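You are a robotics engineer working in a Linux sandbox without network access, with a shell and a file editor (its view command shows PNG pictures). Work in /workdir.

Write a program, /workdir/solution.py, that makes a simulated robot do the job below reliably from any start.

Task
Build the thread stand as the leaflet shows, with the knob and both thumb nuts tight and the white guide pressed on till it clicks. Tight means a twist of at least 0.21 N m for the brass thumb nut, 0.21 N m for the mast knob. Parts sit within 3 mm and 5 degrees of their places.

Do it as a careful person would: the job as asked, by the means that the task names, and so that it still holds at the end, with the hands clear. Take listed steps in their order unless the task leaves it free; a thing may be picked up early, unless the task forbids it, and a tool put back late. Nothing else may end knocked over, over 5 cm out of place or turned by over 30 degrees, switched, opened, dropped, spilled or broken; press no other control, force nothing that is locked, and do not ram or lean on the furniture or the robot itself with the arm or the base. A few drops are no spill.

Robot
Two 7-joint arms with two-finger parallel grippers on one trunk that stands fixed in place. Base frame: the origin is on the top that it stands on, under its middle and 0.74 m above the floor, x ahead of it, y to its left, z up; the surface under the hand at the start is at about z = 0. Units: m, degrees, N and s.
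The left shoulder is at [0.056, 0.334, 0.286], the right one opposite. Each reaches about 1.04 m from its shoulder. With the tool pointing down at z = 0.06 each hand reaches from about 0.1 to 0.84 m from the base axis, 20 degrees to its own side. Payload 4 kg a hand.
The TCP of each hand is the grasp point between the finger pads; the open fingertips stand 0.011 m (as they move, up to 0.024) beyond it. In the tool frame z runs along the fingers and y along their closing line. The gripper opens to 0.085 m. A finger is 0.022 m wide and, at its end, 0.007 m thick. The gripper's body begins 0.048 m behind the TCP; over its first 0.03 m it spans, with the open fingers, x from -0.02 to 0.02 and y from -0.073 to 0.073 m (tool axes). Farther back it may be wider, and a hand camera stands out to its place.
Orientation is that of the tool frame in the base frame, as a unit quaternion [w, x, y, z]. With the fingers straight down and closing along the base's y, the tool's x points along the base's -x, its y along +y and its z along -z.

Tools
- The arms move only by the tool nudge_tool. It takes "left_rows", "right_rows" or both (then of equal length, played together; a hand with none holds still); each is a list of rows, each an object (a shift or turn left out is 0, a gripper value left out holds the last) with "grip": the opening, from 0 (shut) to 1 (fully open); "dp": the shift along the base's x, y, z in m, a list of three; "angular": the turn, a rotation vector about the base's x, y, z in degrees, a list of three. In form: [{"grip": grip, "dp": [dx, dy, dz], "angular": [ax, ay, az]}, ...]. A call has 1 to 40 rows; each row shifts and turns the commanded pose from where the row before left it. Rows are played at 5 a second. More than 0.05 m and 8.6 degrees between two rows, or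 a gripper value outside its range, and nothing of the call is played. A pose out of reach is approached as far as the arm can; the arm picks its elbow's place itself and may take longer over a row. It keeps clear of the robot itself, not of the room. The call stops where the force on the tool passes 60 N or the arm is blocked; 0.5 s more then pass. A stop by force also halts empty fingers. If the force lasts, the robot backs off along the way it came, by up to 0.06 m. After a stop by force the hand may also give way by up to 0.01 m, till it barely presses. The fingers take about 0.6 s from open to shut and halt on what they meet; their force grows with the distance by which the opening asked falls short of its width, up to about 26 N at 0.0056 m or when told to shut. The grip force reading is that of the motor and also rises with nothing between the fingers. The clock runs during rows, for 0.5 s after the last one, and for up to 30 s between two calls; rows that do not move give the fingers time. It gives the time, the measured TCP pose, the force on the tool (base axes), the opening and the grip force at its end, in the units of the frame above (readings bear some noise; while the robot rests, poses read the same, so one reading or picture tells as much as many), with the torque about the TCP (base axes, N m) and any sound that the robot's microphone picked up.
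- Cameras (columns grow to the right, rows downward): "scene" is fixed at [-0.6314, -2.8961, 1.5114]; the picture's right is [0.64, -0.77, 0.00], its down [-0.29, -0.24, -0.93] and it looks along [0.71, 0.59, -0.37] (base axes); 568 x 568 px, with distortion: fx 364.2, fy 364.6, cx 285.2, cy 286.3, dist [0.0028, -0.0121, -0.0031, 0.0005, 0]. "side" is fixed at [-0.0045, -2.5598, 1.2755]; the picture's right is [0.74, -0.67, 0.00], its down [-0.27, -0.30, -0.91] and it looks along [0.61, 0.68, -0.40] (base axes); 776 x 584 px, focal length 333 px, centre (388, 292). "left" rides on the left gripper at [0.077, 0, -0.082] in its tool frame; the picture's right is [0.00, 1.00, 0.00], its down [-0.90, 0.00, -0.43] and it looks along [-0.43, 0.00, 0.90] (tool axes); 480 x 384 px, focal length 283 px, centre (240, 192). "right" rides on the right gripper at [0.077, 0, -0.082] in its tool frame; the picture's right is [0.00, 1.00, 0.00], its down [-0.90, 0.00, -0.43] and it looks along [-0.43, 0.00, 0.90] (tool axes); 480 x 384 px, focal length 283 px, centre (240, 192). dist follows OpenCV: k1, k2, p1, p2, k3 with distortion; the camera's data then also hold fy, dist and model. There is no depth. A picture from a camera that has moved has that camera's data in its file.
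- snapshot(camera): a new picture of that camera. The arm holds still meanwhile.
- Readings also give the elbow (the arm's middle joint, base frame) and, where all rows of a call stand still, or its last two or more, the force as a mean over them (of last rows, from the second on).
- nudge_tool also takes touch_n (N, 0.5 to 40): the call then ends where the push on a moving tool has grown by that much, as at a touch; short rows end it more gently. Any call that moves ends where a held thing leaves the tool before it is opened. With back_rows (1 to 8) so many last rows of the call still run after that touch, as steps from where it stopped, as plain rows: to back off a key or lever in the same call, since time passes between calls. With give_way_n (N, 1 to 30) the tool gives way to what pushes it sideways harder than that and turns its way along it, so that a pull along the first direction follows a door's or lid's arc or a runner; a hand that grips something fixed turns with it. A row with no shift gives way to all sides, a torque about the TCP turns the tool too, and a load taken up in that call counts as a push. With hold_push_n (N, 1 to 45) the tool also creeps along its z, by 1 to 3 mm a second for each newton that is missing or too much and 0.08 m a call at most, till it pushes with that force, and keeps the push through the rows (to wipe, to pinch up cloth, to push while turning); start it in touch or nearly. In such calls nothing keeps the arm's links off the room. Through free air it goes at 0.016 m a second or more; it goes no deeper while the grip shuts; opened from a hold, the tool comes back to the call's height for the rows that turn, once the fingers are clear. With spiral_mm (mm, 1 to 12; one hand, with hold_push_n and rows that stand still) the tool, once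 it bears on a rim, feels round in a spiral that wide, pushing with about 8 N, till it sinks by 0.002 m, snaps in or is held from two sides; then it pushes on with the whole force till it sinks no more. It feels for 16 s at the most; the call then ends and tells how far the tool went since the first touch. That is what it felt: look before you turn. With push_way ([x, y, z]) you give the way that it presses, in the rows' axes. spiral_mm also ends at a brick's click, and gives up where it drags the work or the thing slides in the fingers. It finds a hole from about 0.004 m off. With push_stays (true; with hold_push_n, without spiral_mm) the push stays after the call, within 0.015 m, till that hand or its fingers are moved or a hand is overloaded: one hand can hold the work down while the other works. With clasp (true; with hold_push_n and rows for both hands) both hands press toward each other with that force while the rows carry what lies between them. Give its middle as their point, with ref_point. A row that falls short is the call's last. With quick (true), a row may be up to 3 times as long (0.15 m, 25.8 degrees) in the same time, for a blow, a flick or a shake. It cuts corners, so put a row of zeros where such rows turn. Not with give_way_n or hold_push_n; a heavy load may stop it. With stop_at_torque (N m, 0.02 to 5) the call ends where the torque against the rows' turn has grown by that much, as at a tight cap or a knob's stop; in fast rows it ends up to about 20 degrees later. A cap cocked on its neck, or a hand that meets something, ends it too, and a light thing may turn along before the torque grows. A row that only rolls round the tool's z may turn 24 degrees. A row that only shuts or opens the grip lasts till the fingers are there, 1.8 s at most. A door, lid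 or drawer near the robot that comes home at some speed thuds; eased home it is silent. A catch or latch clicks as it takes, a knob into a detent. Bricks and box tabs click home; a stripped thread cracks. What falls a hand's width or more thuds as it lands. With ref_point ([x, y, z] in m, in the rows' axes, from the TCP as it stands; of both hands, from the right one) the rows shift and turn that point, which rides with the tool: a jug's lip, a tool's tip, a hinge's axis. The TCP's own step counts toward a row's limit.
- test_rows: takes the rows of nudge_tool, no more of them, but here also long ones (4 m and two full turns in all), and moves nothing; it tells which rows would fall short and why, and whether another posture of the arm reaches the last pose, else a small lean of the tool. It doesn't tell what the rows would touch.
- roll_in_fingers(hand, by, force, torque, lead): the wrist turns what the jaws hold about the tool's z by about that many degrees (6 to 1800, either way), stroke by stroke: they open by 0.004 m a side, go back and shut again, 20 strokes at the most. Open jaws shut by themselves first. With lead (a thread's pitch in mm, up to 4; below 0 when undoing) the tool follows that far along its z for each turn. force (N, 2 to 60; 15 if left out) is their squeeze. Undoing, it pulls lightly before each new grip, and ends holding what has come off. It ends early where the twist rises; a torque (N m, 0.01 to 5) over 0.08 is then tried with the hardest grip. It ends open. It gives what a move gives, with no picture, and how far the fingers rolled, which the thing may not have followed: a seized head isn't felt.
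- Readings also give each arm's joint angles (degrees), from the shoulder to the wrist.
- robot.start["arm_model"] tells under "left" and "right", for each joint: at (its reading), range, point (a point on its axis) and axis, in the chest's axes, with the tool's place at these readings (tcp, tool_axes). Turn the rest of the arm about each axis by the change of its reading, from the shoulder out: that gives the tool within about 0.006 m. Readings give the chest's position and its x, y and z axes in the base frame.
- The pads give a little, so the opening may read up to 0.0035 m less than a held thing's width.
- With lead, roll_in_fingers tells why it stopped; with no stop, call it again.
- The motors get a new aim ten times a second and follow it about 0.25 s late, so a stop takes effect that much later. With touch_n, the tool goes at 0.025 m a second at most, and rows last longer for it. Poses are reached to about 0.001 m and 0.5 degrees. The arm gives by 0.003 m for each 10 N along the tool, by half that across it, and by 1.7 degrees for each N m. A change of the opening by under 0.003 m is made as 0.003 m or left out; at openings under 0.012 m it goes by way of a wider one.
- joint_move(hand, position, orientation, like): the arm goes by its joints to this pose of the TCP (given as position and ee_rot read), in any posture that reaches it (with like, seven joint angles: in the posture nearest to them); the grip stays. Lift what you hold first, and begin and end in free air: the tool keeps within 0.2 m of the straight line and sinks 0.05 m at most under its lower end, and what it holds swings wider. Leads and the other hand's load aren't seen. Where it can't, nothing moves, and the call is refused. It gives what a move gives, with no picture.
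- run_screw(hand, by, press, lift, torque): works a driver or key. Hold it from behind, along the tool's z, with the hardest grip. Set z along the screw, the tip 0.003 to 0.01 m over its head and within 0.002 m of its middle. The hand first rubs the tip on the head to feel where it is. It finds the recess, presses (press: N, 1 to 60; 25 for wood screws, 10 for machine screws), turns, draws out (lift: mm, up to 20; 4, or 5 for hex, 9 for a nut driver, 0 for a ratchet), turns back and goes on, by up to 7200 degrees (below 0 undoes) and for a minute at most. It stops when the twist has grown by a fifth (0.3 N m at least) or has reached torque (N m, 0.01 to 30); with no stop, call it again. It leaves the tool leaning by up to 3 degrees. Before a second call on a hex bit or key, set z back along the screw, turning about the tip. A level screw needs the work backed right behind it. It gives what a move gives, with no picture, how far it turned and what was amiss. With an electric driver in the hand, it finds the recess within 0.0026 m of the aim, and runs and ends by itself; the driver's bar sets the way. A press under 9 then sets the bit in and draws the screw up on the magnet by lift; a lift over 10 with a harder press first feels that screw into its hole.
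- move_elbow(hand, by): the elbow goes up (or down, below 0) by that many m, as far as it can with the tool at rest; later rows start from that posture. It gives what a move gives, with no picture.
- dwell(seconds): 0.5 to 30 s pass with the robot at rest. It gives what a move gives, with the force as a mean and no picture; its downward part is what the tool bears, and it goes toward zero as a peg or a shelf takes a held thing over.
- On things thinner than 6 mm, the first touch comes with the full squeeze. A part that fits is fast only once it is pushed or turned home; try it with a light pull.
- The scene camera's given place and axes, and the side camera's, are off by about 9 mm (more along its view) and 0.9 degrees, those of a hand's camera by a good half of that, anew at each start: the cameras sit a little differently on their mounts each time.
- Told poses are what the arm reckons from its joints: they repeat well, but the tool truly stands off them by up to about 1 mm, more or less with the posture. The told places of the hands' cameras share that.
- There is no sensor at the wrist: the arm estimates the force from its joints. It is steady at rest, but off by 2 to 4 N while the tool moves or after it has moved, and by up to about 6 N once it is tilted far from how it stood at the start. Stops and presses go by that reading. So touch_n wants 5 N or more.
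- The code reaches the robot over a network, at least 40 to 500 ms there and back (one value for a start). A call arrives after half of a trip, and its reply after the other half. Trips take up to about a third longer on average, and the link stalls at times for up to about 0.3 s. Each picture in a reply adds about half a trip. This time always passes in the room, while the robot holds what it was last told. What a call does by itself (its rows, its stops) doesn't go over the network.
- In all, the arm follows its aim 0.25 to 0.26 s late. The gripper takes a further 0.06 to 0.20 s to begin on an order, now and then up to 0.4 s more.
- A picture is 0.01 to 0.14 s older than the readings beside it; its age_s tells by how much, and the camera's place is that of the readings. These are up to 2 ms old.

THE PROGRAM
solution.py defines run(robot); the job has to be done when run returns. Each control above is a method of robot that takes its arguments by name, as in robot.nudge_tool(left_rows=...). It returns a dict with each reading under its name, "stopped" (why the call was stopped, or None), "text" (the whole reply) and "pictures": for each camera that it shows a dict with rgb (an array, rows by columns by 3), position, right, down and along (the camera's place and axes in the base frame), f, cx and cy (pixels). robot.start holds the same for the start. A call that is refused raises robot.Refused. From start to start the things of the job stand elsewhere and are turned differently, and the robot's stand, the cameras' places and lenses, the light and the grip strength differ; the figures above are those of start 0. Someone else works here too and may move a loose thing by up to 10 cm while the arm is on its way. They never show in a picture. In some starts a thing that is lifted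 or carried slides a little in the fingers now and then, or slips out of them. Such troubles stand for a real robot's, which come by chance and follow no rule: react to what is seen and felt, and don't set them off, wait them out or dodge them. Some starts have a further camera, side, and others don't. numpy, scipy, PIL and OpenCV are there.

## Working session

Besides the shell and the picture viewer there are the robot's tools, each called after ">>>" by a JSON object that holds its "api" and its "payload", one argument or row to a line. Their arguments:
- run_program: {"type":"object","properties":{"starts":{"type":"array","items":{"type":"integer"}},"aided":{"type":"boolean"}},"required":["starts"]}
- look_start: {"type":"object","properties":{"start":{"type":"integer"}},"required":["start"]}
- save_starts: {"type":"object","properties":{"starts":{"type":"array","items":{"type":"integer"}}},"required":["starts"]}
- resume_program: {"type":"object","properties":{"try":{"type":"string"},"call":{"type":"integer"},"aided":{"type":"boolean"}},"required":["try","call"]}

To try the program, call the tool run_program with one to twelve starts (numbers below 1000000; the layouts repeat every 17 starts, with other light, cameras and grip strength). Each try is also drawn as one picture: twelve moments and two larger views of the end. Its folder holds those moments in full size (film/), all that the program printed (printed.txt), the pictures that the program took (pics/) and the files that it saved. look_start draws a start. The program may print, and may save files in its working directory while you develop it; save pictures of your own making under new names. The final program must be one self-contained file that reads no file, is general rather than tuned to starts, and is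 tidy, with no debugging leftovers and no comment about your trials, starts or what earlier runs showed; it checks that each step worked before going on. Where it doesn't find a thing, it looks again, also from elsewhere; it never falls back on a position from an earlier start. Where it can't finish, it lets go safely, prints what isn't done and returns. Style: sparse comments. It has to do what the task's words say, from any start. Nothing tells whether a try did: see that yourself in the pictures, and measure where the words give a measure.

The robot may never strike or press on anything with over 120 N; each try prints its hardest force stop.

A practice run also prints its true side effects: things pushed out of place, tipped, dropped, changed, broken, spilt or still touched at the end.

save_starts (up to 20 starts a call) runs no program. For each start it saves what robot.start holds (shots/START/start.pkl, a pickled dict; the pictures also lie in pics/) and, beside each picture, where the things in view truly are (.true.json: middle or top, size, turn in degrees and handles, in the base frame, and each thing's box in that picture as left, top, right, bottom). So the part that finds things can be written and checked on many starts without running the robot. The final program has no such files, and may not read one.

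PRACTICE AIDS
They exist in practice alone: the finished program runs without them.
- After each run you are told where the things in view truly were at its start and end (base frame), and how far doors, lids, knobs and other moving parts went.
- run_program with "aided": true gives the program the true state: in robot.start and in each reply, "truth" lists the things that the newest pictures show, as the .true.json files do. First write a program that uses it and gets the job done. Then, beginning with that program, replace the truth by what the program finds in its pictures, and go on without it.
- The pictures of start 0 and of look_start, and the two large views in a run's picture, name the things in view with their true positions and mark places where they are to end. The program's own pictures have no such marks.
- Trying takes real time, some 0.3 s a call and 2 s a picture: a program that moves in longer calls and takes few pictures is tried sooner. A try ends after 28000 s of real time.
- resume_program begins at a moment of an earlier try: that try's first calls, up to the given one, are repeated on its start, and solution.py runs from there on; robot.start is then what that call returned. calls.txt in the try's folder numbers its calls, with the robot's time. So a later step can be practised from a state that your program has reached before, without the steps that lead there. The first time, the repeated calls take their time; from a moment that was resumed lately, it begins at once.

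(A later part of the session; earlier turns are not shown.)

```bash
cd /workdir && cat src/d_view.py src/e_arm.py
```

```text
# ---------------------------------------------------------------- pictures

def sample(image, uv):
    flat = uv.reshape(len(uv), -1, 2).astype(np.float32)
    values = cv2.remap(image, flat, None, cv2.INTER_CUBIC, borderMode=cv2.BORDER_REPLICATE)
    return values.reshape(uv.shape[:-1] + image.shape[2:])


def robust_step(J, r, weight, scale, offset, sigma):
    """One Gauss-Newton step under a Cauchy loss and a Gaussian prior."""
    x = np.zeros(len(sigma))
    for _ in range(6):
        Jw = J.T * weight / (1 + ((r - J @ x) / scale) ** 2)
        x = np.linalg.solve(Jw @ J + np.diag(sigma ** -2.0), Jw @ r - offset / sigma ** 2)
    return x


class View:
    def __init__(self, picture, arm):
        self.arm, self.tool, self.width = arm, arm.pose, arm.width
        self.rgb, self.f = np.asarray(picture['rgb']), picture['f']
        self.centre = np.array([picture['cx'], picture['cy']]) - 0.5
        U, _, V = np.linalg.svd(np.column_stack([picture[k] for k in ('right', 'down', 'along')]))
        self.told = Pose(picture['position'], U @ V)
        self.image = cv2.GaussianBlur(16 * np.sqrt(self.rgb.astype(np.float32) + 8), (0, 0), 0.7)
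        gx, gy = (cv2.Scharr(self.image, -1, *d, scale=1 / 32) for d in ((1, 0), (0, 1)))
        xx, yy, xy = (gx * gx).sum(2), (gy * gy).sum(2), (gx * gy).sum(2)
        self.grain = np.sqrt(np.percentile(xx + yy, 40))
        self.lie = np.dstack([xx - yy, 2 * xy]) / (xx + yy + (2.5 * self.grain) ** 2)[..., None]
        logs = np.log(cv2.GaussianBlur(self.rgb.astype(np.float32), (0, 0), 0.9) + 4)
        self.colour = logs - logs[..., 1:2] * np.float32([1, 0, 1])
        self.colour = self.colour[..., [0, 2, 1]]
        self.remount()
        self.mask_fingers()

    def project(self, P):
        q = self.camera.local(P)
        return self.f * q[..., :2] / q[..., 2:].clip(0.01) + self.centre

    def ray(self, uv):
        d = (np.asarray(uv) - self.centre) / self.f
        return unit(np.concatenate([d, np.ones_like(d[..., :1])], -1)) @ self.camera.R.T

    def at_height(self, uv, z):
        d, eye = self.ray(uv), self.camera.p
        return eye + d * (z - eye[2]) / d[..., 2:].clip(max=-0.05)

    def remount(self):
        self.camera = self.told * self.arm.mount

    def mask_fingers(self):
        self.free = np.zeros(self.rgb.shape[:2], np.uint8)
        self.free[3:-3, 3:-3] = 1
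        for corners in Boxes(fingers(self.width, self.width)).corners:
            hull = cv2.convexHull(np.round(self.project(self.tool(corners))).astype(np.int32))
            cv2.fillConvexPoly(self.free, hull, 0)
        self.free = cv2.erode(self.free, np.ones((5, 5), np.uint8))

    def pick(self, image, uv):
        pixel = np.round(uv).astype(int)
        return image[pixel[..., 1].clip(0, image.shape[0] - 1), pixel[..., 0].clip(0, image.shape[1] - 1)]

    def sees(self, P, others=()):
        seen = self.pick(self.free, self.project(P)) > 0
        if seen.any() and others:
            eye = self.camera.p
            middles = np.array([thing.middle for thing in others]) - eye
            misses = (middles ** 2).sum(1) - ((unit(P[seen] - eye) @ middles.T) ** 2).max(0)
            for thing, miss in zip(others, misses):
                if miss < thing.shape.radius ** 2:
                    seen &= ~thing.shape.hides(thing.pose.local(P), thing.pose.local(eye))
        return seen

    def hull(self, shape, pose):
        return cv2.convexHull(self.project(pose(shape.hull)).astype(np.float32))[:, 0]

    def outline(self, shape, pose, others=(), held=False):
        """The visible edges: their points, pixels and image normals, and the share that is in sight."""
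        eye = self.camera.p
        spacing = max(2 * norm(eye - pose(shape.middle)) / self.f, shape.radius / 30)
        P, T, N = shape.outline(pose.local(eye), spacing)
        P, T = pose(P), T @ pose.R.T
        seen = (abs(self.project(P) - self.centre) < self.centre - 3).all(1) if held else self.sees(P, others)
        if shape is BARE_PLATE:
            seen &= N.any(1)
        P, T = P[seen], T[seen]
        uv = self.project(P)
        return P, uv, unit(self.project(P + 1e-4 * T) - uv)[:, ::-1] * [1, -1], seen.sum() / max(1, len(seen))

    def agreement(self, uv, n):
        """How well the picture's edges lie along these: 1 at best, about 0 by chance. Rare directions count more."""
        twice = np.c_[n[:, 0] ** 2 - n[:, 1] ** 2, 2 * n[:, 0] * n[:, 1]]
        weight = 1.1 - twice @ twice.sum(0) / max(1, len(n))
        return (self.pick(self.lie, uv) * twice).sum(-1) @ weight / (weight.sum() + 1e-9)

    def slide(self, shape, pose, others, span, held=False):
        """The best agreement as the outline slides by up to span times its size, and that shift."""
        _, uv, n, _ = self.outline(shape, pose, others, held)
        if len(uv) < 8:
            return 0, np.zeros(2)
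        reach = min(16, round(span * self.size(shape, pose.p)))
        shifts = grid(*[np.arange(-reach, reach + 1, 1 + reach // 7)] * 2)
        few = slice(None, None, 1 + len(uv) // 120)
        scores = self.agreement(uv[few] + shifts[:, None], n[few])
        return scores.max(), shifts[scores.argmax()]

    def tinted(self, kind, colour):
        low, high = (kind.tint.T + self.arm.wood).astype(np.float32)
        return (np.minimum(colour - low, high - colour) / np.float32([0.04, 0.04, 0.2]) + 0.5).clip(0, 1).min(-1)

    def size(self, shape, point):
        return self.f * shape.radius / norm(point - self.camera.p)

    def free_of(self, leaflet):
        return cv2.fillConvexPoly(self.free.copy(), np.round(self.hull(leaflet.shape, leaflet.pose)).astype(np.int32), 0)

    def bars(self, kind, free):
        """The pixels and bearings at which two straight edges run side by side, as far apart and as long as the part."""
        along, across = np.arange(-60, 61) * 5 * MM, np.arange(-200, 201) * 1.5 * MM
        plane, found = grid(along, across, [0]).reshape(len(along), -1, 3), []
        reach = abs(along[40:81, None])
        kernel = (reach < 0.046) / 19 - (reach > 0.069) * 0.05
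        for yaw in range(0, 180, 3):
            frame = Pose(self.at_height(self.centre, 0.02), turn(EZ, yaw))
            uv = self.project(frame(plane))
            x, y = unit(np.gradient(uv, axis=0)).transpose(2, 0, 1)
            edge = (self.pick(self.lie, uv) * np.dstack([y * y - x * x, -2 * x * y])).sum(-1) * self.pick(free, uv)
            line = cv2.dilate(cv2.filter2D(edge.clip(0) ** 2, -1, kernel), np.ones((1, 3)))
            pair = np.max([np.minimum(np.roll(line, k, 1), np.roll(line, -k, 1))
                           for k in round(kind.width / (3 * MM)) + np.arange(3)], 0)
            peaks = (pair >= cv2.dilate(pair, np.ones((21, 21)))) & (pair > 0.2)
            found += [(-score, yaw, *pixel) for score, pixel in zip(pair[peaks], uv[peaks])]
        bars = []
        for _, yaw, *pixel in sorted(found):
            if all(norm(other - pixel) > 20 or abs(wrap(yaw - way, 180)) > 20 for other, way in bars):
                bars.append((np.array(pixel), yaw))
        return bars

    def spots(self, kind, free):
        """The pixels round which the picture has most of this kind's colour."""
        tint = self.tinted(kind, self.colour) * free
        size = self.size(kind.shape, self.at_height(self.centre, 0.02)) / 2
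        tint = cv2.resize(tint, None, fx=0.5, fy=0.5, interpolation=cv2.INTER_AREA)
        peak = cv2.GaussianBlur(tint, (0, 0), 0.4 * size) - 0.8 * cv2.GaussianBlur(tint, (0, 0), size)
        rows, cols = np.nonzero((peak >= cv2.dilate(peak, np.ones((int(size) | 1,) * 2))) & (peak > 0.09))
        return [(pixel, None) for pixel in 2 * np.c_[cols, rows][np.argsort(-peak[rows, cols])] + 0.5]

    def cover(self, kind, pose, slide=0):
        """How well the kind's colour fills its silhouette and ends there, at the best shift (in its own sizes)."""
        hull = self.hull(kind.shape, pose)
        hull = np.vstack([hull, hull[:1]])
        arc = np.r_[0, np.cumsum(norm(np.diff(hull, axis=0)))]
        rim = np.column_stack([np.interp(np.arange(24) / 24 * arc[-1], arc, c) for c in hull.T])
        out = unit(np.roll(rim, -1, 0) - np.roll(rim, 1, 0))[:, ::-1] * [1, -1]
        breadth = ((rim - rim.mean(0)) * out).sum(1).min()
        rings = rim + out * breadth * np.array([-0.55, -0.2, 0.25])[:, None, None]
        ticks = np.linspace(-1, 1, 9 if slide else 1) * slide * self.size(kind.shape, pose.p)
        shifts = grid(ticks, ticks)
        uv = rings + shifts[:, None, None]
        free = self.pick(self.free, uv)
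        tint = (self.tinted(kind, self.pick(self.colour, uv)) * free).sum(2) / free.sum(2).clip(12)
        scores = tint @ ([0.2, 0.2, 0] if kind.turns else [0.5, 0.5, -0.8]) - 1e-4 * norm(shifts)
        return scores.max(), shifts[scores.argmax()]

    def offsets(self, uv, n, reach, mix):
        """How far along each normal the nearest strong edge lies, and how much it counts."""
        s = np.arange(-reach - 1, reach + 1.01, 0.5)
        line, side = uv[:, None] + s[:, None] * n[:, None], n[:, None, ::-1] * [1, -1]
        profile = sum(sample(self.image, line + k * side) for k in (-1, 0, 1)) @ mix / 3
        slope = norm(profile[:, 2:] - profile[:, :-2])
        before, here, after = slope[:, :-2], slope[:, 1:-1], slope[:, 2:]
        merit = np.sqrt(here) * ((here >= before) & (here > after)) * np.exp(-0.5 * (s[2:-2] / reach) ** 2)
        best = np.arange(len(uv)), merit.argmax(1)
        a, b, c = before[best], here[best], after[best]
        offset = s[2:-2][best[1]] + (0.25 * (a - c) / (a - 2 * b + c - 1e-6)).clip(-0.5, 0.5)
        return offset, (merit[best] > 0) * b ** 2 / (b ** 2 + (3 * self.grain) ** 2)

    def support(self, uv, n, reach):
        """How plainly the picture has edges at these: below 0 if it has none."""
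        if not len(uv):
            return 0
        offset, weight = self.offsets(uv, n, reach, np.eye(3))
        return (weight * np.exp(-offset ** 2) - 0.3).sum() / (len(uv) + 8)

    def match(self, shape, pose, reach, others=(), held=False):
        """Edge points, the pixels that each moves per metre, their offsets and their weights."""
        P, uv, n, _ = self.outline(shape, pose, others, held)
        if len(P) < 8:
            return np.zeros((0, 3)), np.zeros((0, 3)), np.zeros(0), np.zeros(0)
        mix = np.array([[1], [-1], [0]]) if shape is BARE_PLATE else np.eye(3)
        offset, weight = self.offsets(uv, n, reach, mix)
        q = self.camera.local(P)
        gain = np.c_[n, -(n * q[:, :2]).sum(1) / q[:, 2]] * self.f / q[:, 2:]
        return P, gain @ self.camera.R.T, offset, weight * min(8, 300 / len(P))


def fit(shape, seed, views, shift, tilt, frame=np.eye(3), reaches=(3, 2, 1.5), others=(), held=False, start=None):
    """Fits a pose to the edges; shift (mm) and tilt (degrees) tell how far it may leave seed along frame's axes."""
    pivot = seed.local(views[0].tool.p) if held else shape.middle
    sigma = np.r_[np.broadcast_to(shift, 3) * MM, np.radians(np.broadcast_to(tilt, 3))] + 1e-7
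    pose = start or seed
    for reach in reaches:
        centre = pose(pivot)
        P, gain, r, weight = map(np.concatenate, zip(*[v.match(shape, pose, reach, others, held) for v in views]))
        J = np.c_[gain @ frame, np.cross(P - centre, gain) @ frame]
        offset = np.r_[(centre - seed(pivot)) @ frame, np.radians(rotation_vector(pose.R @ seed.R.T)) @ frame]
        x = robust_step(J, r, weight, reach / 3, offset, sigma)
        pose = pose.turned(cv2.Rodrigues(frame @ x[3:])[0], centre).shifted(frame @ x[:3])
    return pose


def fit_held(shape, hold, view):
    """How a held part sits in the tool's frame. One view tells no depth, so it is taken to have slid only if it
    plainly has, and then downward or along the fingers."""
    tool, seeds = view.tool, []
    slides = np.vstack([np.outer(np.arange(-9, 16) * MM, way) for way in (EZ, -tool.R[2] * [1, 0, 1])])
    for pitch in range(-21, 22, 3):
        swung = hold.turned(turn(EY, pitch), np.zeros(3))
        P, _, n, _ = view.outline(shape, tool * swung, held=True)
        scores = view.agreement(view.project(P[::2] + (slides @ tool.R.T)[:, None]), n[::2])
        scores -= 12 * norm(slides) + 0.006 * abs(pitch)
        seeds.append((scores.max(), swung.shifted(slides[scores.argmax()])))
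    frame = tool.R @ turn(EY, -43)
    near, far = (fit(shape, tool * seed, [view], (0.6, 0.15, 0.1), (0.3, 1, 0.3), frame, held=True)
                 for seed in (hold, max(seeds, key=lambda s: s[0])[1]))
    P, uv, n, _ = view.outline(shape, near, held=True)
    apart = abs(((view.project(far(near.local(P))) - uv) * n).sum(1)).mean()
    gain = view.agreement(*view.outline(shape, far, held=True)[1:3]) - view.agreement(uv, n)
    return tool.inv() * (far if apart > 1.6 and gain > 0.15 else near)


# ---------------------------------------------------------------- the arms

UPPER_ARM, FOREARM, HAND = 0.4208, 0.3143, 0.3095
LIMITS = np.array([(-160, 160), (-50, 118), (14, 143), (-165, 165), (8, 114), (-166, 166)])
FULL_OPENING = 0.085
STROKE = 130  # degrees of roll either way in screwing
GIVE = 0.3 * MM  # per newton along the tool
LENS = Pose((0.077, 0, -0.082), turn(EY, -25.5) @ turn(EZ, 90))
HAND_BODY = [(-22, 22, -38, 38, -80, -48), (-41, 41, -41, 41, -110, -80, 36), (-46, 46, -46, 46, -350, -110, 44),
             (55, 100, -16, 16, -112, -74), (30, 80, -47, 47, -168, -112, 15), (-60, -30, -18, 18, -122, -84)]


def fingertip(width):
    """How far the fingertips stand beyond the TCP."""
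    return np.sqrt(0.0575 ** 2 - (width / 2 - 0.0055) ** 2) - 0.033


def fingers(width, opening):
    """Boxes (mm) round the fingers as they go between width and opening."""
    tip, back, a, b = fingertip(width) / MM, fingertip(opening) / MM, width / 2 / MM, opening / 2 / MM
    one = [(-11, 11, a, b + 7.5, back - 38, tip), (-9, 9, a, b + 14, back - 38, tip - 9),
           (-15, 15, a, b + 34, back - 54, tip - 36), (-20, 20, a / 2, b / 3 + 60, -80, tip - 54)]
    return one + [(x0, x1, -y1, -y0, z0, z1) for x0, x1, y0, y1, z0, z1 in one]


def rolls(pose, degrees, step=23.5):
    count = int(abs(degrees) / step) + 1
    return [pose * at(0, 0, 0, degrees * (k + 1) / count) for k in range(count)]


class Arm:
    def __init__(self, robot, hand):
        self.robot, self.hand = robot, hand
        points = np.array(robot.start['arm_model'][hand]['point']) + robot.start['chest position']
        self.shoulder = np.r_[points[0, :2], points[1, 2]]
        self.side = 1 if hand == 'left' else -1
        self.mount = Pose()
        self.wood = np.zeros(3)
        self.heard = ''
        self.read(robot.start)
        self.aim = self.pose

    def read(self, reply):
        w, x, y, z = reply[self.hand + '_ee_rot']
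        self.pose = Pose(reply[self.hand + '_position'], Rotation.from_quat([x, y, z, w]).as_matrix())
        self.width = reply[self.hand + '_gripper_width']
        self.force = np.array(reply[self.hand + '_force'])
        self.joints = np.array(reply[self.hand + '_joint angles'])
        self.heard += str(reply.get('heard') or '')
        self.reply = reply
        return reply

    def posture(self, pose):
        """The elbow-up angles that come nearest to pose: swing, lean, elbow and the wrist's three."""
        wrist = pose.p - HAND * pose.z - self.shoulder
        d = np.clip(norm(wrist), 0.15, UPPER_ARM + FOREARM - 1e-4)
        elbow = np.degrees(np.arccos((d * d - UPPER_ARM ** 2 - FOREARM ** 2) / (2 * UPPER_ARM * FOREARM)))
        rise = np.degrees(np.arccos((UPPER_ARM ** 2 + d * d - FOREARM ** 2) / (2 * UPPER_ARM * d)))
        lean = angle(wrist, EZ) - rise
        M = (turn(EZ, bearing(wrist)) @ turn(EY, lean + elbow)).T @ pose.R
        return np.array([bearing(wrist), lean, elbow, bearing(M[:, 2]), angle(M[:, 2], EZ),
                         bearing([M[2, 0], -M[2, 1]])])

    def reaches(self, pose):
        q = self.posture(pose)
        return bool(((q > LIMITS[:, 0]) & (q < LIMITS[:, 1])).all())

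    def frames(self, q):
        """The tool's pose, the elbow and the wrist in posture q."""
        upper = turn(EZ, q[0]) @ turn(EY, q[1])
        lower = upper @ turn(EY, q[2])
        R = lower @ turn(EZ, q[3]) @ turn(EY, q[4]) @ turn(EZ, q[5] + 180)
        elbow = self.shoulder + UPPER_ARM * upper[:, 2]
        wrist = elbow + FOREARM * lower[:, 2]
        return Pose(wrist + HAND * R[:, 2], R), elbow, wrist

    def present_posture(self):
        q = self.posture(self.aim)
        q[5] += 360 * round((self.side * self.joints[6] - q[5]) / 360)
        return q

    @property
    def roll(self):
        return self.present_posture()[5]

    def play(self, poses, opening=None, then=None, **options):
        """Leads the commanded pose through poses, one row each; tells why it stopped, if it did.

        The fingers go to opening in the first row, and to then in the last."""
        rows = [{'dp': (b.p - a.p).tolist(), 'angular': rotation_vector(b.R @ a.R.T).tolist()}
                for a, b in zip([self.aim, *poses], poses)]
        for row, width in ((rows[0], opening), (rows[-1], then)):
            if width is not None:
                row['grip'] = float(min(1, width / FULL_OPENING))
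        for first in range(0, len(rows), 40):
            try:
                stopped = self.read(self.robot.nudge_tool(**{self.hand + '_rows': rows[first:first + 40]}, **options))['stopped']
            except self.robot.Refused as refusal:
                self.aim = poses[first - 1] if first else self.aim
                raise Trouble(f'a move was refused: {refusal}')
            if stopped:
                self.aim = self.pose
                if 'touch_n' in options and len(poses) > 1:
                    way = unit(poses[-1].p - poses[-2].p)
                    self.aim = poses[-1].shifted(way * (way @ (self.pose.p - poses[-1].p)))
                return stopped
        self.aim = self.pose.up(-GIVE * self.force[2]) if 'hold_push_n' in options else poses[-1]

    def line(self, goal, step=0.04, degrees=8, **options):
        count = int(max(norm(goal.p - self.aim.p) / step, self.aim.degrees_to(goal) / degrees)) + 1
        return self.play([self.aim.toward(goal, (k + 1) / count) for k in range(count)], **options)

    def retrace(self, way):
        """Goes back to the start of a way that could not be followed to its end."""
        reached = np.argmin([norm(pose.p - self.aim.p) + pose.degrees_to(self.aim) * 2 * MM for pose in way])
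        self.line(way[reached])
        self.reckon()
        self.play([self.aim.toward(way[reached], 0.5), *way[reached::-1]])
        self.reckon()

    def grip(self, opening):
        self.play([self.aim], opening)

    def push(self, newtons, rows=6, **options):
        self.play([self.aim] * rows, hold_push_n=newtons, push_way=[0, 0, -1], **options)

    def reckon(self):
        """In free air the commanded pose is near the measured one; tells by how much it was thought to differ."""
        off = norm(self.pose.p - self.aim.p) + self.pose.degrees_to(self.aim) * 2 * MM
        self.aim = self.aim.toward(self.pose, 0.3 if off < 2.5 * MM else 1)
        return off

    def raise_elbow(self):
        """The elbow sags as the wrist rolls; routes count on its being up."""
        if norm(self.reply[self.hand + '_elbow'] - self.frames(self.present_posture())[1]) > 0.18:
            with contextlib.suppress(self.robot.Refused):
                self.read(self.robot.move_elbow(hand=self.hand, by=0.3))

    def swing_to(self, goal):
        """Goes to goal by the joints, into the elbow-up posture."""
        q = self.posture(goal)
        like = [-self.side * q[0], q[1], 0, q[2], self.side * q[3], q[4], self.side * q[5]]
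        x, y, z, w = Rotation.from_matrix(goal.R).as_quat().tolist()
        try:
            self.read(self.robot.joint_move(hand=self.hand, position=goal.p.tolist(), orientation=[w, x, y, z],
                                            like=[float(a) for a in like]))
        except self.robot.Refused:
            return False
        self.aim = self.pose if self.reply['stopped'] else goal
        return not self.reply['stopped']

    def look(self):
        self.shot = self.robot.snapshot(camera=self.hand)
        return View(self.shot['pictures'][self.hand], self)
```

```bash
cd /workdir && cat src/f_bench.py src/g_space.py
```

```text
# ---------------------------------------------------------------- the bench

SURE = 0.5


def hunt(views, shade, half, rest, seed, spans, steps, inset):
    """Where a rectangle (posed as rest on seed) stands out most in shade; seed is shifted and turned on the bench."""
    t = np.linspace(-0.9, 0.9, 10)
    sides = [(np.c_[t, s + 0 * t, 0 * t], s * EY) for s in (-1, 1)] + [(np.c_[s + 0 * t, t, 0 * t], s * EX) for s in (-1, 1)]
    border = rest([np.vstack([P * [*half, 0] + d * inset * out for P, out in sides]) for d in (-1, 1)])
    ticks = [np.arange(-span, span + step / 2, step) for span, step in zip(spans, steps)]
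    shifts = grid(ticks[0], ticks[1], [0]) @ seed.R.T
    maps = [np.where(v.free, shade(cv2.blur(v.rgb.astype(np.float32) + 8, (3, 3))), np.nan) for v in views]
    best = (-1, seed)
    for yaw in ticks[2]:
        pose = Pose(seed.p, turn(EZ, yaw) @ seed.R)
        P = pose(border) + shifts[:, None, None]
        contrast = np.array([-np.diff(v.pick(m, v.project(P)), axis=1)[:, 0] for v, m in zip(views, maps)])
        scores = (np.nansum(contrast.clip(-1, 1), 0) / np.isfinite(contrast).sum(0).clip(1)).mean(1)
        if scores.max() > best[0]:
            best = scores.max(), pose.shifted(shifts[scores.argmax()])
    return best


def find_plate(views, seed, span):
    def green(rgb):
        return (2.5 * np.log(rgb[..., 1] / rgb[..., 0])).clip(-0.4, 0.6)
    half, rest = PLATE.half[:2], at(0, 0, 12)
    _, pose = hunt(views, green, half, rest, seed, (span, span, 90), (0.01, 0.01, 6), 0.011)
    score, pose = hunt(views, green, half, rest, pose, (0.012, 0.012, 6), (0.002, 0.002, 1), 0.005)
    return pose if score > 0.4 else None


def find_leaflet(views, board):
    def pale(rgb):
        return 2.5 * np.log(rgb[..., 2])
    half, rest = (0.21, 0.151), Pose((0, 0.0755, 0.131 - BOARD_TOP), turn(EX, 60))
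    seed = board * at(0, 160, 0)
    _, pose = hunt(views, pale, half, rest, seed, (0.2, 0.05, 8), (0.008, 0.005, 2), 0.007)
    score, pose = hunt(views, pale, half, rest, pose, (0.01, 0.008, 1.5), (0.002, 0.002, 0.5), 0.004)
    return pose * rest if score > 0.2 else None


def calibrate(arm, views, plate):
    """Finds how the camera truly sits on the hand, together with the plate's pose."""
    sigma = np.r_[[0.008] * 3, np.radians([0.8] * 3), 0.02, 0.02, 0.1]
    total = np.zeros(9)
    for reach in (14, 8, 4, 2, 1.5, 1.5):
        rows = []
        for view in views:
            P, gain, r, weight = view.match(BARE_PLATE, plate, reach)
            lens = view.camera
            rows.append((np.c_[-gain @ lens.R, -np.cross(P - lens.p, gain) @ lens.R,
                               gain[:, :2], np.cross(P - plate.p, gain)[:, 2]], r, weight))
        J, r, weight = map(np.concatenate, zip(*rows))
        x = robust_step(J, r, weight, reach / 3, total, sigma)
        total += x
        arm.mount = arm.mount * Pose(x[:3], cv2.Rodrigues(x[3:6])[0])
        for view in views:
            view.remount()
        plate = Pose(plate.p + [*x[6:8], 0], turn(EZ, np.degrees(x[8])) @ plate.R)
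    for view in views:
        view.mask_fingers()
    return plate, np.mean(abs(r - J @ x) < 0.8)


def wood_colour(views, board):
    P = board(grid(np.r_[-38:-12, 13:39] / 100, np.arange(-15, 12, 2) / 100, [0]))
    return np.median(np.vstack([v.pick(v.colour, v.project(P[v.sees(P)])) for v in views]), 0)


def likeness(kind, pose, views, others):
    """How well edges and colour bear out the pose: 1 at best."""
    total, weights = 0, 0.05
    for view in views:
        _, uv, n, share = view.outline(kind.shape, pose, others)
        if share > 0.3:
            weight = (share * 0.3 / norm(pose.p - view.camera.p)) ** 2
            total += weight * (0.7 * view.agreement(uv, n) + 0.3 * view.cover(kind, pose)[0])
            weights += weight
    return total / weights


def right_way_round(mast, pose, views, others):
    """By how much the edges of a mast's ends fit this pose better than the reverse one, and that other pose."""
    body, margin = mast.solids[1], 0
    reverse = pose * Pose().turned(DOWN, body.mid)
    for view, (sign, way) in itertools.product(views, ((1, pose), (-1, reverse))):
        P, uv, n, _ = view.outline(mast, way, others)
        ends = abs(way.local(P)[:, 2] - body.mid[2]) > body.half[2] + 9 * MM
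        margin += sign * view.support(uv[ends], n[ends], 3)
    return margin, reverse


def underside(shape, pose, view, others):
    """How plainly the view shows the inner rim that a nut, the knob or the guide has only underneath."""
    P, uv, n, _ = view.outline(shape, pose, others)
    x, y, z = pose.local(P).T
    rim = (z < 0.5 * MM) & (abs(np.hypot(x, y) - 5.5 * MM) < 2.5 * MM)
    return view.support(uv[rim], n[rim], 2)


def rated(thing, views, others):
    """Scores a part's pose by the views, and settles which way round a mast lies."""
    kind, shape, thing.views = thing.kind, thing.shape, views
    if kind.turns == 4:
        margin, reverse = right_way_round(shape, thing.pose, views, others)
        thing.pose = thing.pose if margin > 0 else reverse
    core = thing.pose(0.7 * shape.skin[::7] + 0.3 * shape.middle)
    overlap = max(other.shape.inside(other.pose.local(core)).mean() for other in others)
    thing.score = likeness(kind, thing.pose, views, others) - 0.03 * thing.leaning - 2 * overlap
    if kind in (NUT, KNOB, GUIDE) and thing.pose.z[2] < -0.7:
        thing.score += 1.3 * underside(shape, thing.pose, views[0], others)
    return thing


def perched(kind, place, views, others):
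    """The likeliest pose of a part near place, from views all round it; it may rest on anything in any way."""
    shape, seeds = kind.shape, []
    shifts = grid(*[np.linspace(-1, 1, 13)] * 2, np.linspace(-1, 1.5, 16)) * (0.01 + 0.2 * shape.radius)
    slides = [np.unique(np.round(v.project(place + shifts) - v.project(place)), axis=0, return_inverse=True) for v in views]
    for R in kind.all_attitudes():
        pose, scores = Pose(place - R @ shape.middle, R), 0
        for view, (pixels, index) in zip(views, slides):
            _, uv, n, _ = view.outline(shape, pose)
            few = slice(None, None, 1 + len(uv) // 60)
            scores += view.agreement(uv[few] + pixels[:, None], n[few])[index.ravel()]
        seeds.append((scores.max(), pose.shifted(shifts[scores.argmax()])))
    seeds.sort(key=lambda seed: -seed[0])
    poses = [fit(shape, seed, views, 5, 10, reaches=(5, 4, 3, 2, 1.5), others=others) for _, seed in seeds[:16]]
    return max((rated(Thing(kind, pose, True, True), views, others) for pose in poses), key=lambda thing: thing.score)


class Bench:
    def __init__(self):
        self.board = Pose((0, 0, BOARD_TOP))
        self.base, self.rack, self.leaflet, self.stools = Thing(BASE), Thing(RACK), Thing(LEAFLET), Thing(STOOLS)
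        self.parts = []

    def things(self, *but):
        return [t for t in (self.base, self.rack, self.leaflet, self.stools, *self.parts) if t.pose and t not in but]

    def floor(self, P):
        """The height of what lies under the points: the mat, the board or the base's plate."""
        u, v, _ = np.moveaxis(self.board.local(P), -1, 0)
        plate = self.base.pose is not None and (abs(self.base.pose.local(P)[..., :2]) < PLATE.half[:2]).all(-1)
        return ((abs(u) < 0.4) & (abs(v + 0.02) < 0.14)) * BOARD_TOP + plate * 13 * MM

    def settled(self, shape, pose):
        """The pose, raised or lowered till the shape rests on what is under it."""
        P = pose(shape.skin[::3])
        return pose.up(-(P[:, 2] - self.floor(P)).min())

    def rocked(self, kind, pose):
        """A part that lies across a step tips till its middle is lowest."""
        across, middle = np.cross(pose.R @ kind.lengthwise, EZ), kind.shape.middle
        poses = [self.settled(kind.shape, pose.turned(turn(across, pitch), pose(middle))) for pitch in range(-12, 13)]
        return min(poses, key=lambda pose: pose(middle)[2])

    def refine(self, kind, pose, views, others, leaning):
        """Fits a loose part to the views; unless it is leaning, it keeps its tilt."""
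        upward = pose.R.T @ EZ
        for reach in (4, 3, 2, 1.5):
            seed = pose if leaning else pose.turned(swing(pose.R @ upward, EZ), pose(kind.shape.middle))
            pose = fit(kind.shape, self.settled(kind.shape, seed), views, (10, 10, 0.6 if leaning else 0.2),
                       (8, 8, 15) if leaning else (0.7, 0.7, 15), reaches=[reach], others=others, start=pose)
        return pose

    def laid(self, kind, R, view, pixel):
        """The part, turned by R and at rest, with its middle at pixel."""
        height = 0.03
        for _ in range(2):
            pose = self.settled(kind.shape, Pose(view.at_height(pixel, height) - R @ kind.shape.middle, R))
            height = pose(kind.shape.middle)[2]
        return pose

    def propped(self, point, radius, others):
        """Whether a step or another thing is near enough for a part to lean on."""
        step = np.ptp(self.floor(point + radius * grid((-1, 0, 1), (-1, 0, 1), [0]) @ self.board.R.T)) > 0
        return bool(step or any(norm(other.pose(other.shape.skin[::3]) - point).min() < radius for other in others))

    def guesses(self, kind, view, spot, yaw, others):
        """The resting poses in which a part best explains the patch of its colour at spot."""
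        best = []
        propped = self.propped(view.at_height(spot, BOARD_TOP + kind.shape.middle[2]), kind.shape.radius + 6 * MM, others)
        for tilt in (*kind.rests, *kind.leans * propped):
            found = []
            for R in kind.attitudes(tilt, yaw):
                pixel = spot if kind.turns else spot + view.cover(kind, self.laid(kind, R, view, spot), 0.4)[1]
                pose = self.laid(kind, R, view, pixel)
                filled = view.cover(kind, pose)[0]
                if filled > 0.25 or kind.turns:
                    edges, shift = view.slide(kind.shape, pose, others, 0.25)
                    found.append((edges + filled, self.laid(kind, R, view, pixel + shift), tilt in kind.leans))
            found.sort(key=lambda f: -f[0])
            best += found[:1] + [f for f in found if angle(f[1].z, found[0][1].z) > 90][:1]
        best += [(score, self.rocked(kind, pose), True) for score, pose, _ in best if propped and (kind.turns or abs(pose.z[2]) < 0.2)]
        return [f[1:] for f in best if f[0] > 0.6 * max(b[0] for b in best)]

    def search(self, kind, views, others):
        """Parts of this kind that the views show apart from the others, the surest first."""
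        found = []
        cluster = grid((-1, 0, 1), (-1, 0, 1), [0]) * kind.width / 3
        for view in views:
            for spot, yaw in (view.bars if kind.turns else view.spots)(kind, view.free_of(self.leaflet))[:12]:
                point = view.at_height(spot, BOARD_TOP + kind.shape.middle[2])
                u, v, _ = self.board.local(point)
                known = others + [thing for thing in found if thing.score > SURE]
                on_bench = -0.56 < u < 0.49 and -0.31 < v < 0.4 and norm(point[:2]) > 0.09
                if on_bench and view.sees(point + cluster, known).mean() > 0.6:
                    fits = [self.judged(kind, *guess, view, views, others) for guess in self.guesses(kind, view, spot, yaw, others)]
                    found += sorted(fits, key=lambda f: -f.score)[:1]
        return sorted(found, key=lambda f: -f.score)

    def judged(self, kind, pose, leaning, view, views, others):
        near = [v for v in views if v is not view and v.sees(pose([kind.shape.middle]), others)[0]]
        views = [view] + sorted(near, key=lambda v: norm(v.camera.p - pose.p))[:3]
        thing = rated(Thing(kind, self.refine(kind, pose, views, others, leaning), leaning), views, others)
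        toppling = not leaning and thing.pose(kind.shape.hull)[:, 2].min() > self.floor(thing.middle) + 5 * MM
        thing.score -= 0.08 * toppling
        return thing

    def revisit(self, haunt, view, others):
        """What the view shows of a part at a place where it is thought to be."""
        if not haunt.racked:
            return self.judged(haunt.kind, haunt.pose, haunt.leaning, view, [], others)
        pose = fit(haunt.shape, haunt.pose, [view], (1.5, 1.5, 0.3), 2 if haunt.leaning else (0.7, 0.7, 2), others=others)
        thing = Thing(haunt.kind, pose, haunt.leaning, True)
        thing.score = likeness(haunt.kind, pose, [view], others) + (-0.05 if haunt.leaning else 0.1)
        return thing

    def examine(self, thing, view):
        """The ways in which a part may lie, given a near view of its place; the likeliest first."""
        kind, others = thing.kind, self.things(thing)
        yaw = bearing(thing.pose.R @ kind.lengthwise) if kind.turns else None
        guesses = [(thing.pose, thing.leaning)] + self.guesses(kind, view, view.project(thing.middle), yaw, others)
        fits = [self.judged(kind, *guess, view, [], others) for guess in guesses]
        best = max(fits, key=lambda f: f.score)
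        if best.score > 0.35 and norm((best.middle - thing.middle)[:2]) < 5 * MM:
            fits = [self.judged(kind, f.pose, f.leaning, view, thing.views, others) for f in fits]
        return sorted(fits, key=lambda f: -f.score)


# ---------------------------------------------------------------- room to move

def beads(a, b, radius):
    return np.linspace([*a, radius], [*b, radius], 2 + int(norm(np.subtract(a, b)) / 0.025))


def leg(a, b, step):
    return np.linspace(a, b, 2 + int(abs(b - a).max() / step))[1:]


def hand_boxes(width, opening=None):
    return Boxes(fingers(width, opening or width) + HAND_BODY)


class Space:
    """What one arm has to keep clear of, with the other arm at other_pose."""

    def __init__(self, bench, arm, other, other_pose, *but):
        self.bench, self.arm = bench, arm
        tool, elbow, wrist = other.frames(other.posture(other_pose))
        self.points = np.vstack([np.zeros(3)] + [t.pose(t.shape.skin) for t in bench.things(*but)])
        cells, self.cell_of = np.unique(np.round(self.points / 0.03), axis=0, return_inverse=True)
        self.cells, self.cell_of = cells * 0.03, self.cell_of.ravel()
        self.robot = np.vstack([beads((0, 0, 0), (0, 0, 1), 0.03), beads((-0.04, 0, 0.05), (0.04, 0, 0.05), 0.05),
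                                beads(other.shoulder * [1, 1, 0], other.shoulder, 0.055), beads(other.shoulder, elbow, 0.07),
                                beads(elbow, wrist, 0.07), beads(wrist, tool.p, 0.1)])
        tall = self.cells[self.cells[:, 2] > 0.1]
        self.tall = np.vstack([self.robot, np.c_[tall, np.full(len(tall), 0.015)]])
        self.foot = beads(arm.shoulder * [1, 1, 0], arm.shoulder, 0.052)

    def gap(self, frame, boxes, balls):
        corners = frame(boxes.corners)
        least = min((corners[..., 2] - self.bench.floor(corners)).min() + 2 * MM,
                    (boxes.gaps(frame.local(balls[:, :3])) - balls[:, 3]).min(), 0.02)
        near = ((self.cells > corners.min((0, 1)) - 0.035) & (self.cells < corners.max((0, 1)) + 0.035)).all(1)
        if least > 0 and near.any():
            near[near] = boxes.gaps(frame.local(self.cells[near])) < least + 0.026
            least = boxes.gaps(frame.local(self.points[near[self.cell_of]])).min(initial=least)
        return least

    def room(self, q, hand, load=None):
        """The least distance from the arm in posture q, and from its load, to anything else; 2 cm at most."""
        tool, elbow, wrist = self.arm.frames(q)
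        balls = np.vstack([self.robot, self.foot, beads(self.arm.shoulder, elbow, 0.05)])
        least = self.gap(tool, hand, balls)
        for a, b in ((self.arm.shoulder, elbow), (elbow, wrist)) if least > 0 else ():
            P = self.tall[:, :3] - a
            along = (P @ (b - a) / norm(b - a) ** 2).clip(0, 1)
            least = min(least, (norm(P - along[:, None] * (b - a)) - self.tall[:, 3]).min() - 0.05)
        if load:
            least = min(least, self.gap(tool * load[0], load[1], balls))
        return least

    def allows(self, pose, hand, margin, load=None):
        return self.arm.reaches(pose) and self.room(self.arm.posture(pose), hand, load) >= margin

    def lifted(self, q, height):
        tool, _, wrist = self.arm.frames(q)
        rise = max(0, height - tool.p[2])
        out, z = (wrist - self.arm.shoulder) * [1, 1, 0], wrist[2] + rise - self.arm.shoulder[2]
        excess = max(0, norm(out) - np.sqrt(max(0.01, 0.72 ** 2 - z * z)))
        new = self.arm.posture(tool.shifted(rise * EZ - excess * unit(out)))
        return (q + wrap(new - q)).clip(np.minimum(q, LIMITS[:, 0]), np.maximum(q, LIMITS[:, 1]))

    def route(self, first, goal, hand, load=None, lowest=0):
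        """Poses that lead from posture first to goal, over or round whatever is in the way; None if there are none."""
        last = self.arm.posture(goal)
        ends = [(self.arm.frames(q)[0].p, min(self.room(q, hand, load), 0.004) - MM) for q in (first, last)]

        def free(a, b, flare=0.03):
            path = leg(a, b, 2.4)
            for k in sorted(range(len(path)), key=lambda k: -(k & -k)):
                p = self.arm.frames(path[k])[0].p
                if self.room(path[k], hand, load) < min(0.016, *[gap + flare * norm(p - end) for end, gap in ends]):
                    return False
            return True

        lowest = max(lowest, min(p[2] for p, _ in ends))
        heights = [lowest] + [h for h in (0.1, 0.13, 0.16, 0.2, 0.24, 0.29, 0.35, 0.42, 0.5) if h > lowest]
        arches = [[first, self.lifted(first, h), self.lifted(last, h), last] for h in heights]
        stops = next((a for flare in (0.25, 0.03) for a in arches if all(free(a[k], a[k + 1], flare) for k in (1, 0, 2))), None)
        stops = stops or self.detour(arches, free)
        if not stops:
            return None
        path = np.vstack([[first] * 6, *[leg(a, b, 1.2) for a, b in zip(stops, stops[1:])], [last] * 6])
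        poses = [self.arm.frames(path[k:k + 7].mean(0))[0] for k in range(len(path) - 6)]
        rows = poses[:1]
        for pose, following in zip(poses[1:], poses[2:]):
            if norm(following.p - rows[-1].p) > 0.045 or following.degrees_to(rows[-1]) > 8.3:
                rows.append(pose)
        return rows[1:] + [goal]

    def detour(self, arches, free):
        """Grows a tree of postures from either end till the two meet, and cuts the corners of that way."""
        first, last, random = arches[0][0], arches[0][3], np.random.default_rng(0)
        trees = [[[end]] + [[end, a[k]] for a in arches if free(end, a[k])] for end, k in ((first, 1), (last, 2))]

        def nearest(tree, q):
            return min(tree, key=lambda path: norm((path[-1] - q) * [3, 3, 2, 1, 1.5, 0.3]))

        for k in range(3000):
            aim = (first + random.uniform(-0.2, 1.2) * (last - first) + random.normal(0, 30, 6)).clip(*LIMITS.T)
            path = nearest(trees[k % 2], aim)
            q = path[-1] + (aim - path[-1]) * min(1, random.uniform(4, 25) / abs(aim - path[-1]).max())
            u, v, z = self.bench.board.local(self.arm.frames(q)[0].p)
            if -0.7 < u < 0.5 and -0.45 < v < 0.35 and z < 0.5 and free(path[-1], q):
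                trees[k % 2].append(path + [q])
                rest = nearest(trees[1 - k % 2], q)
                if free(q, rest[-1]):
                    way, stops = (path + [q] + rest[::-1])[::-1 if k % 2 else 1], [0]
                    while stops[-1] < len(way) - 1:
                        ahead = range(len(way) - 1, stops[-1] + 1, -1)
                        stops.append(next((j for j in ahead if free(way[stops[-1]], way[j], 0.25)), stops[-1] + 1))
                    return [way[j] for j in stops]

    def vantages(self, target, distance, heading=None, slant=0):
        """Poses from which the camera sees target over the fingers, the handiest first."""
        now, found = self.arm.present_posture(), []
        for yaw, tilt in grid(np.arange(0, 360, 15), (0, 15, 30, 45, -15, -30)):
            R = turn(EZ, yaw + (heading or 0)) @ DOWN @ turn(EY, tilt)
            pose = Pose(target - R @ (LENS.p + distance * turn(EY, -15) @ EZ), R)
            if self.arm.reaches(pose) and pose.p[0] > 0.03:
                effort = abs(self.arm.posture(pose) - now).max() if heading is None else 2 * abs(wrap(yaw))
                found.append((effort + 2 * abs(tilt - slant), pose))
        for _, pose in sorted(found, key=lambda f: f[0]):
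            if self.allows(pose, hand_boxes(FULL_OPENING), 0.018):
                yield pose
```

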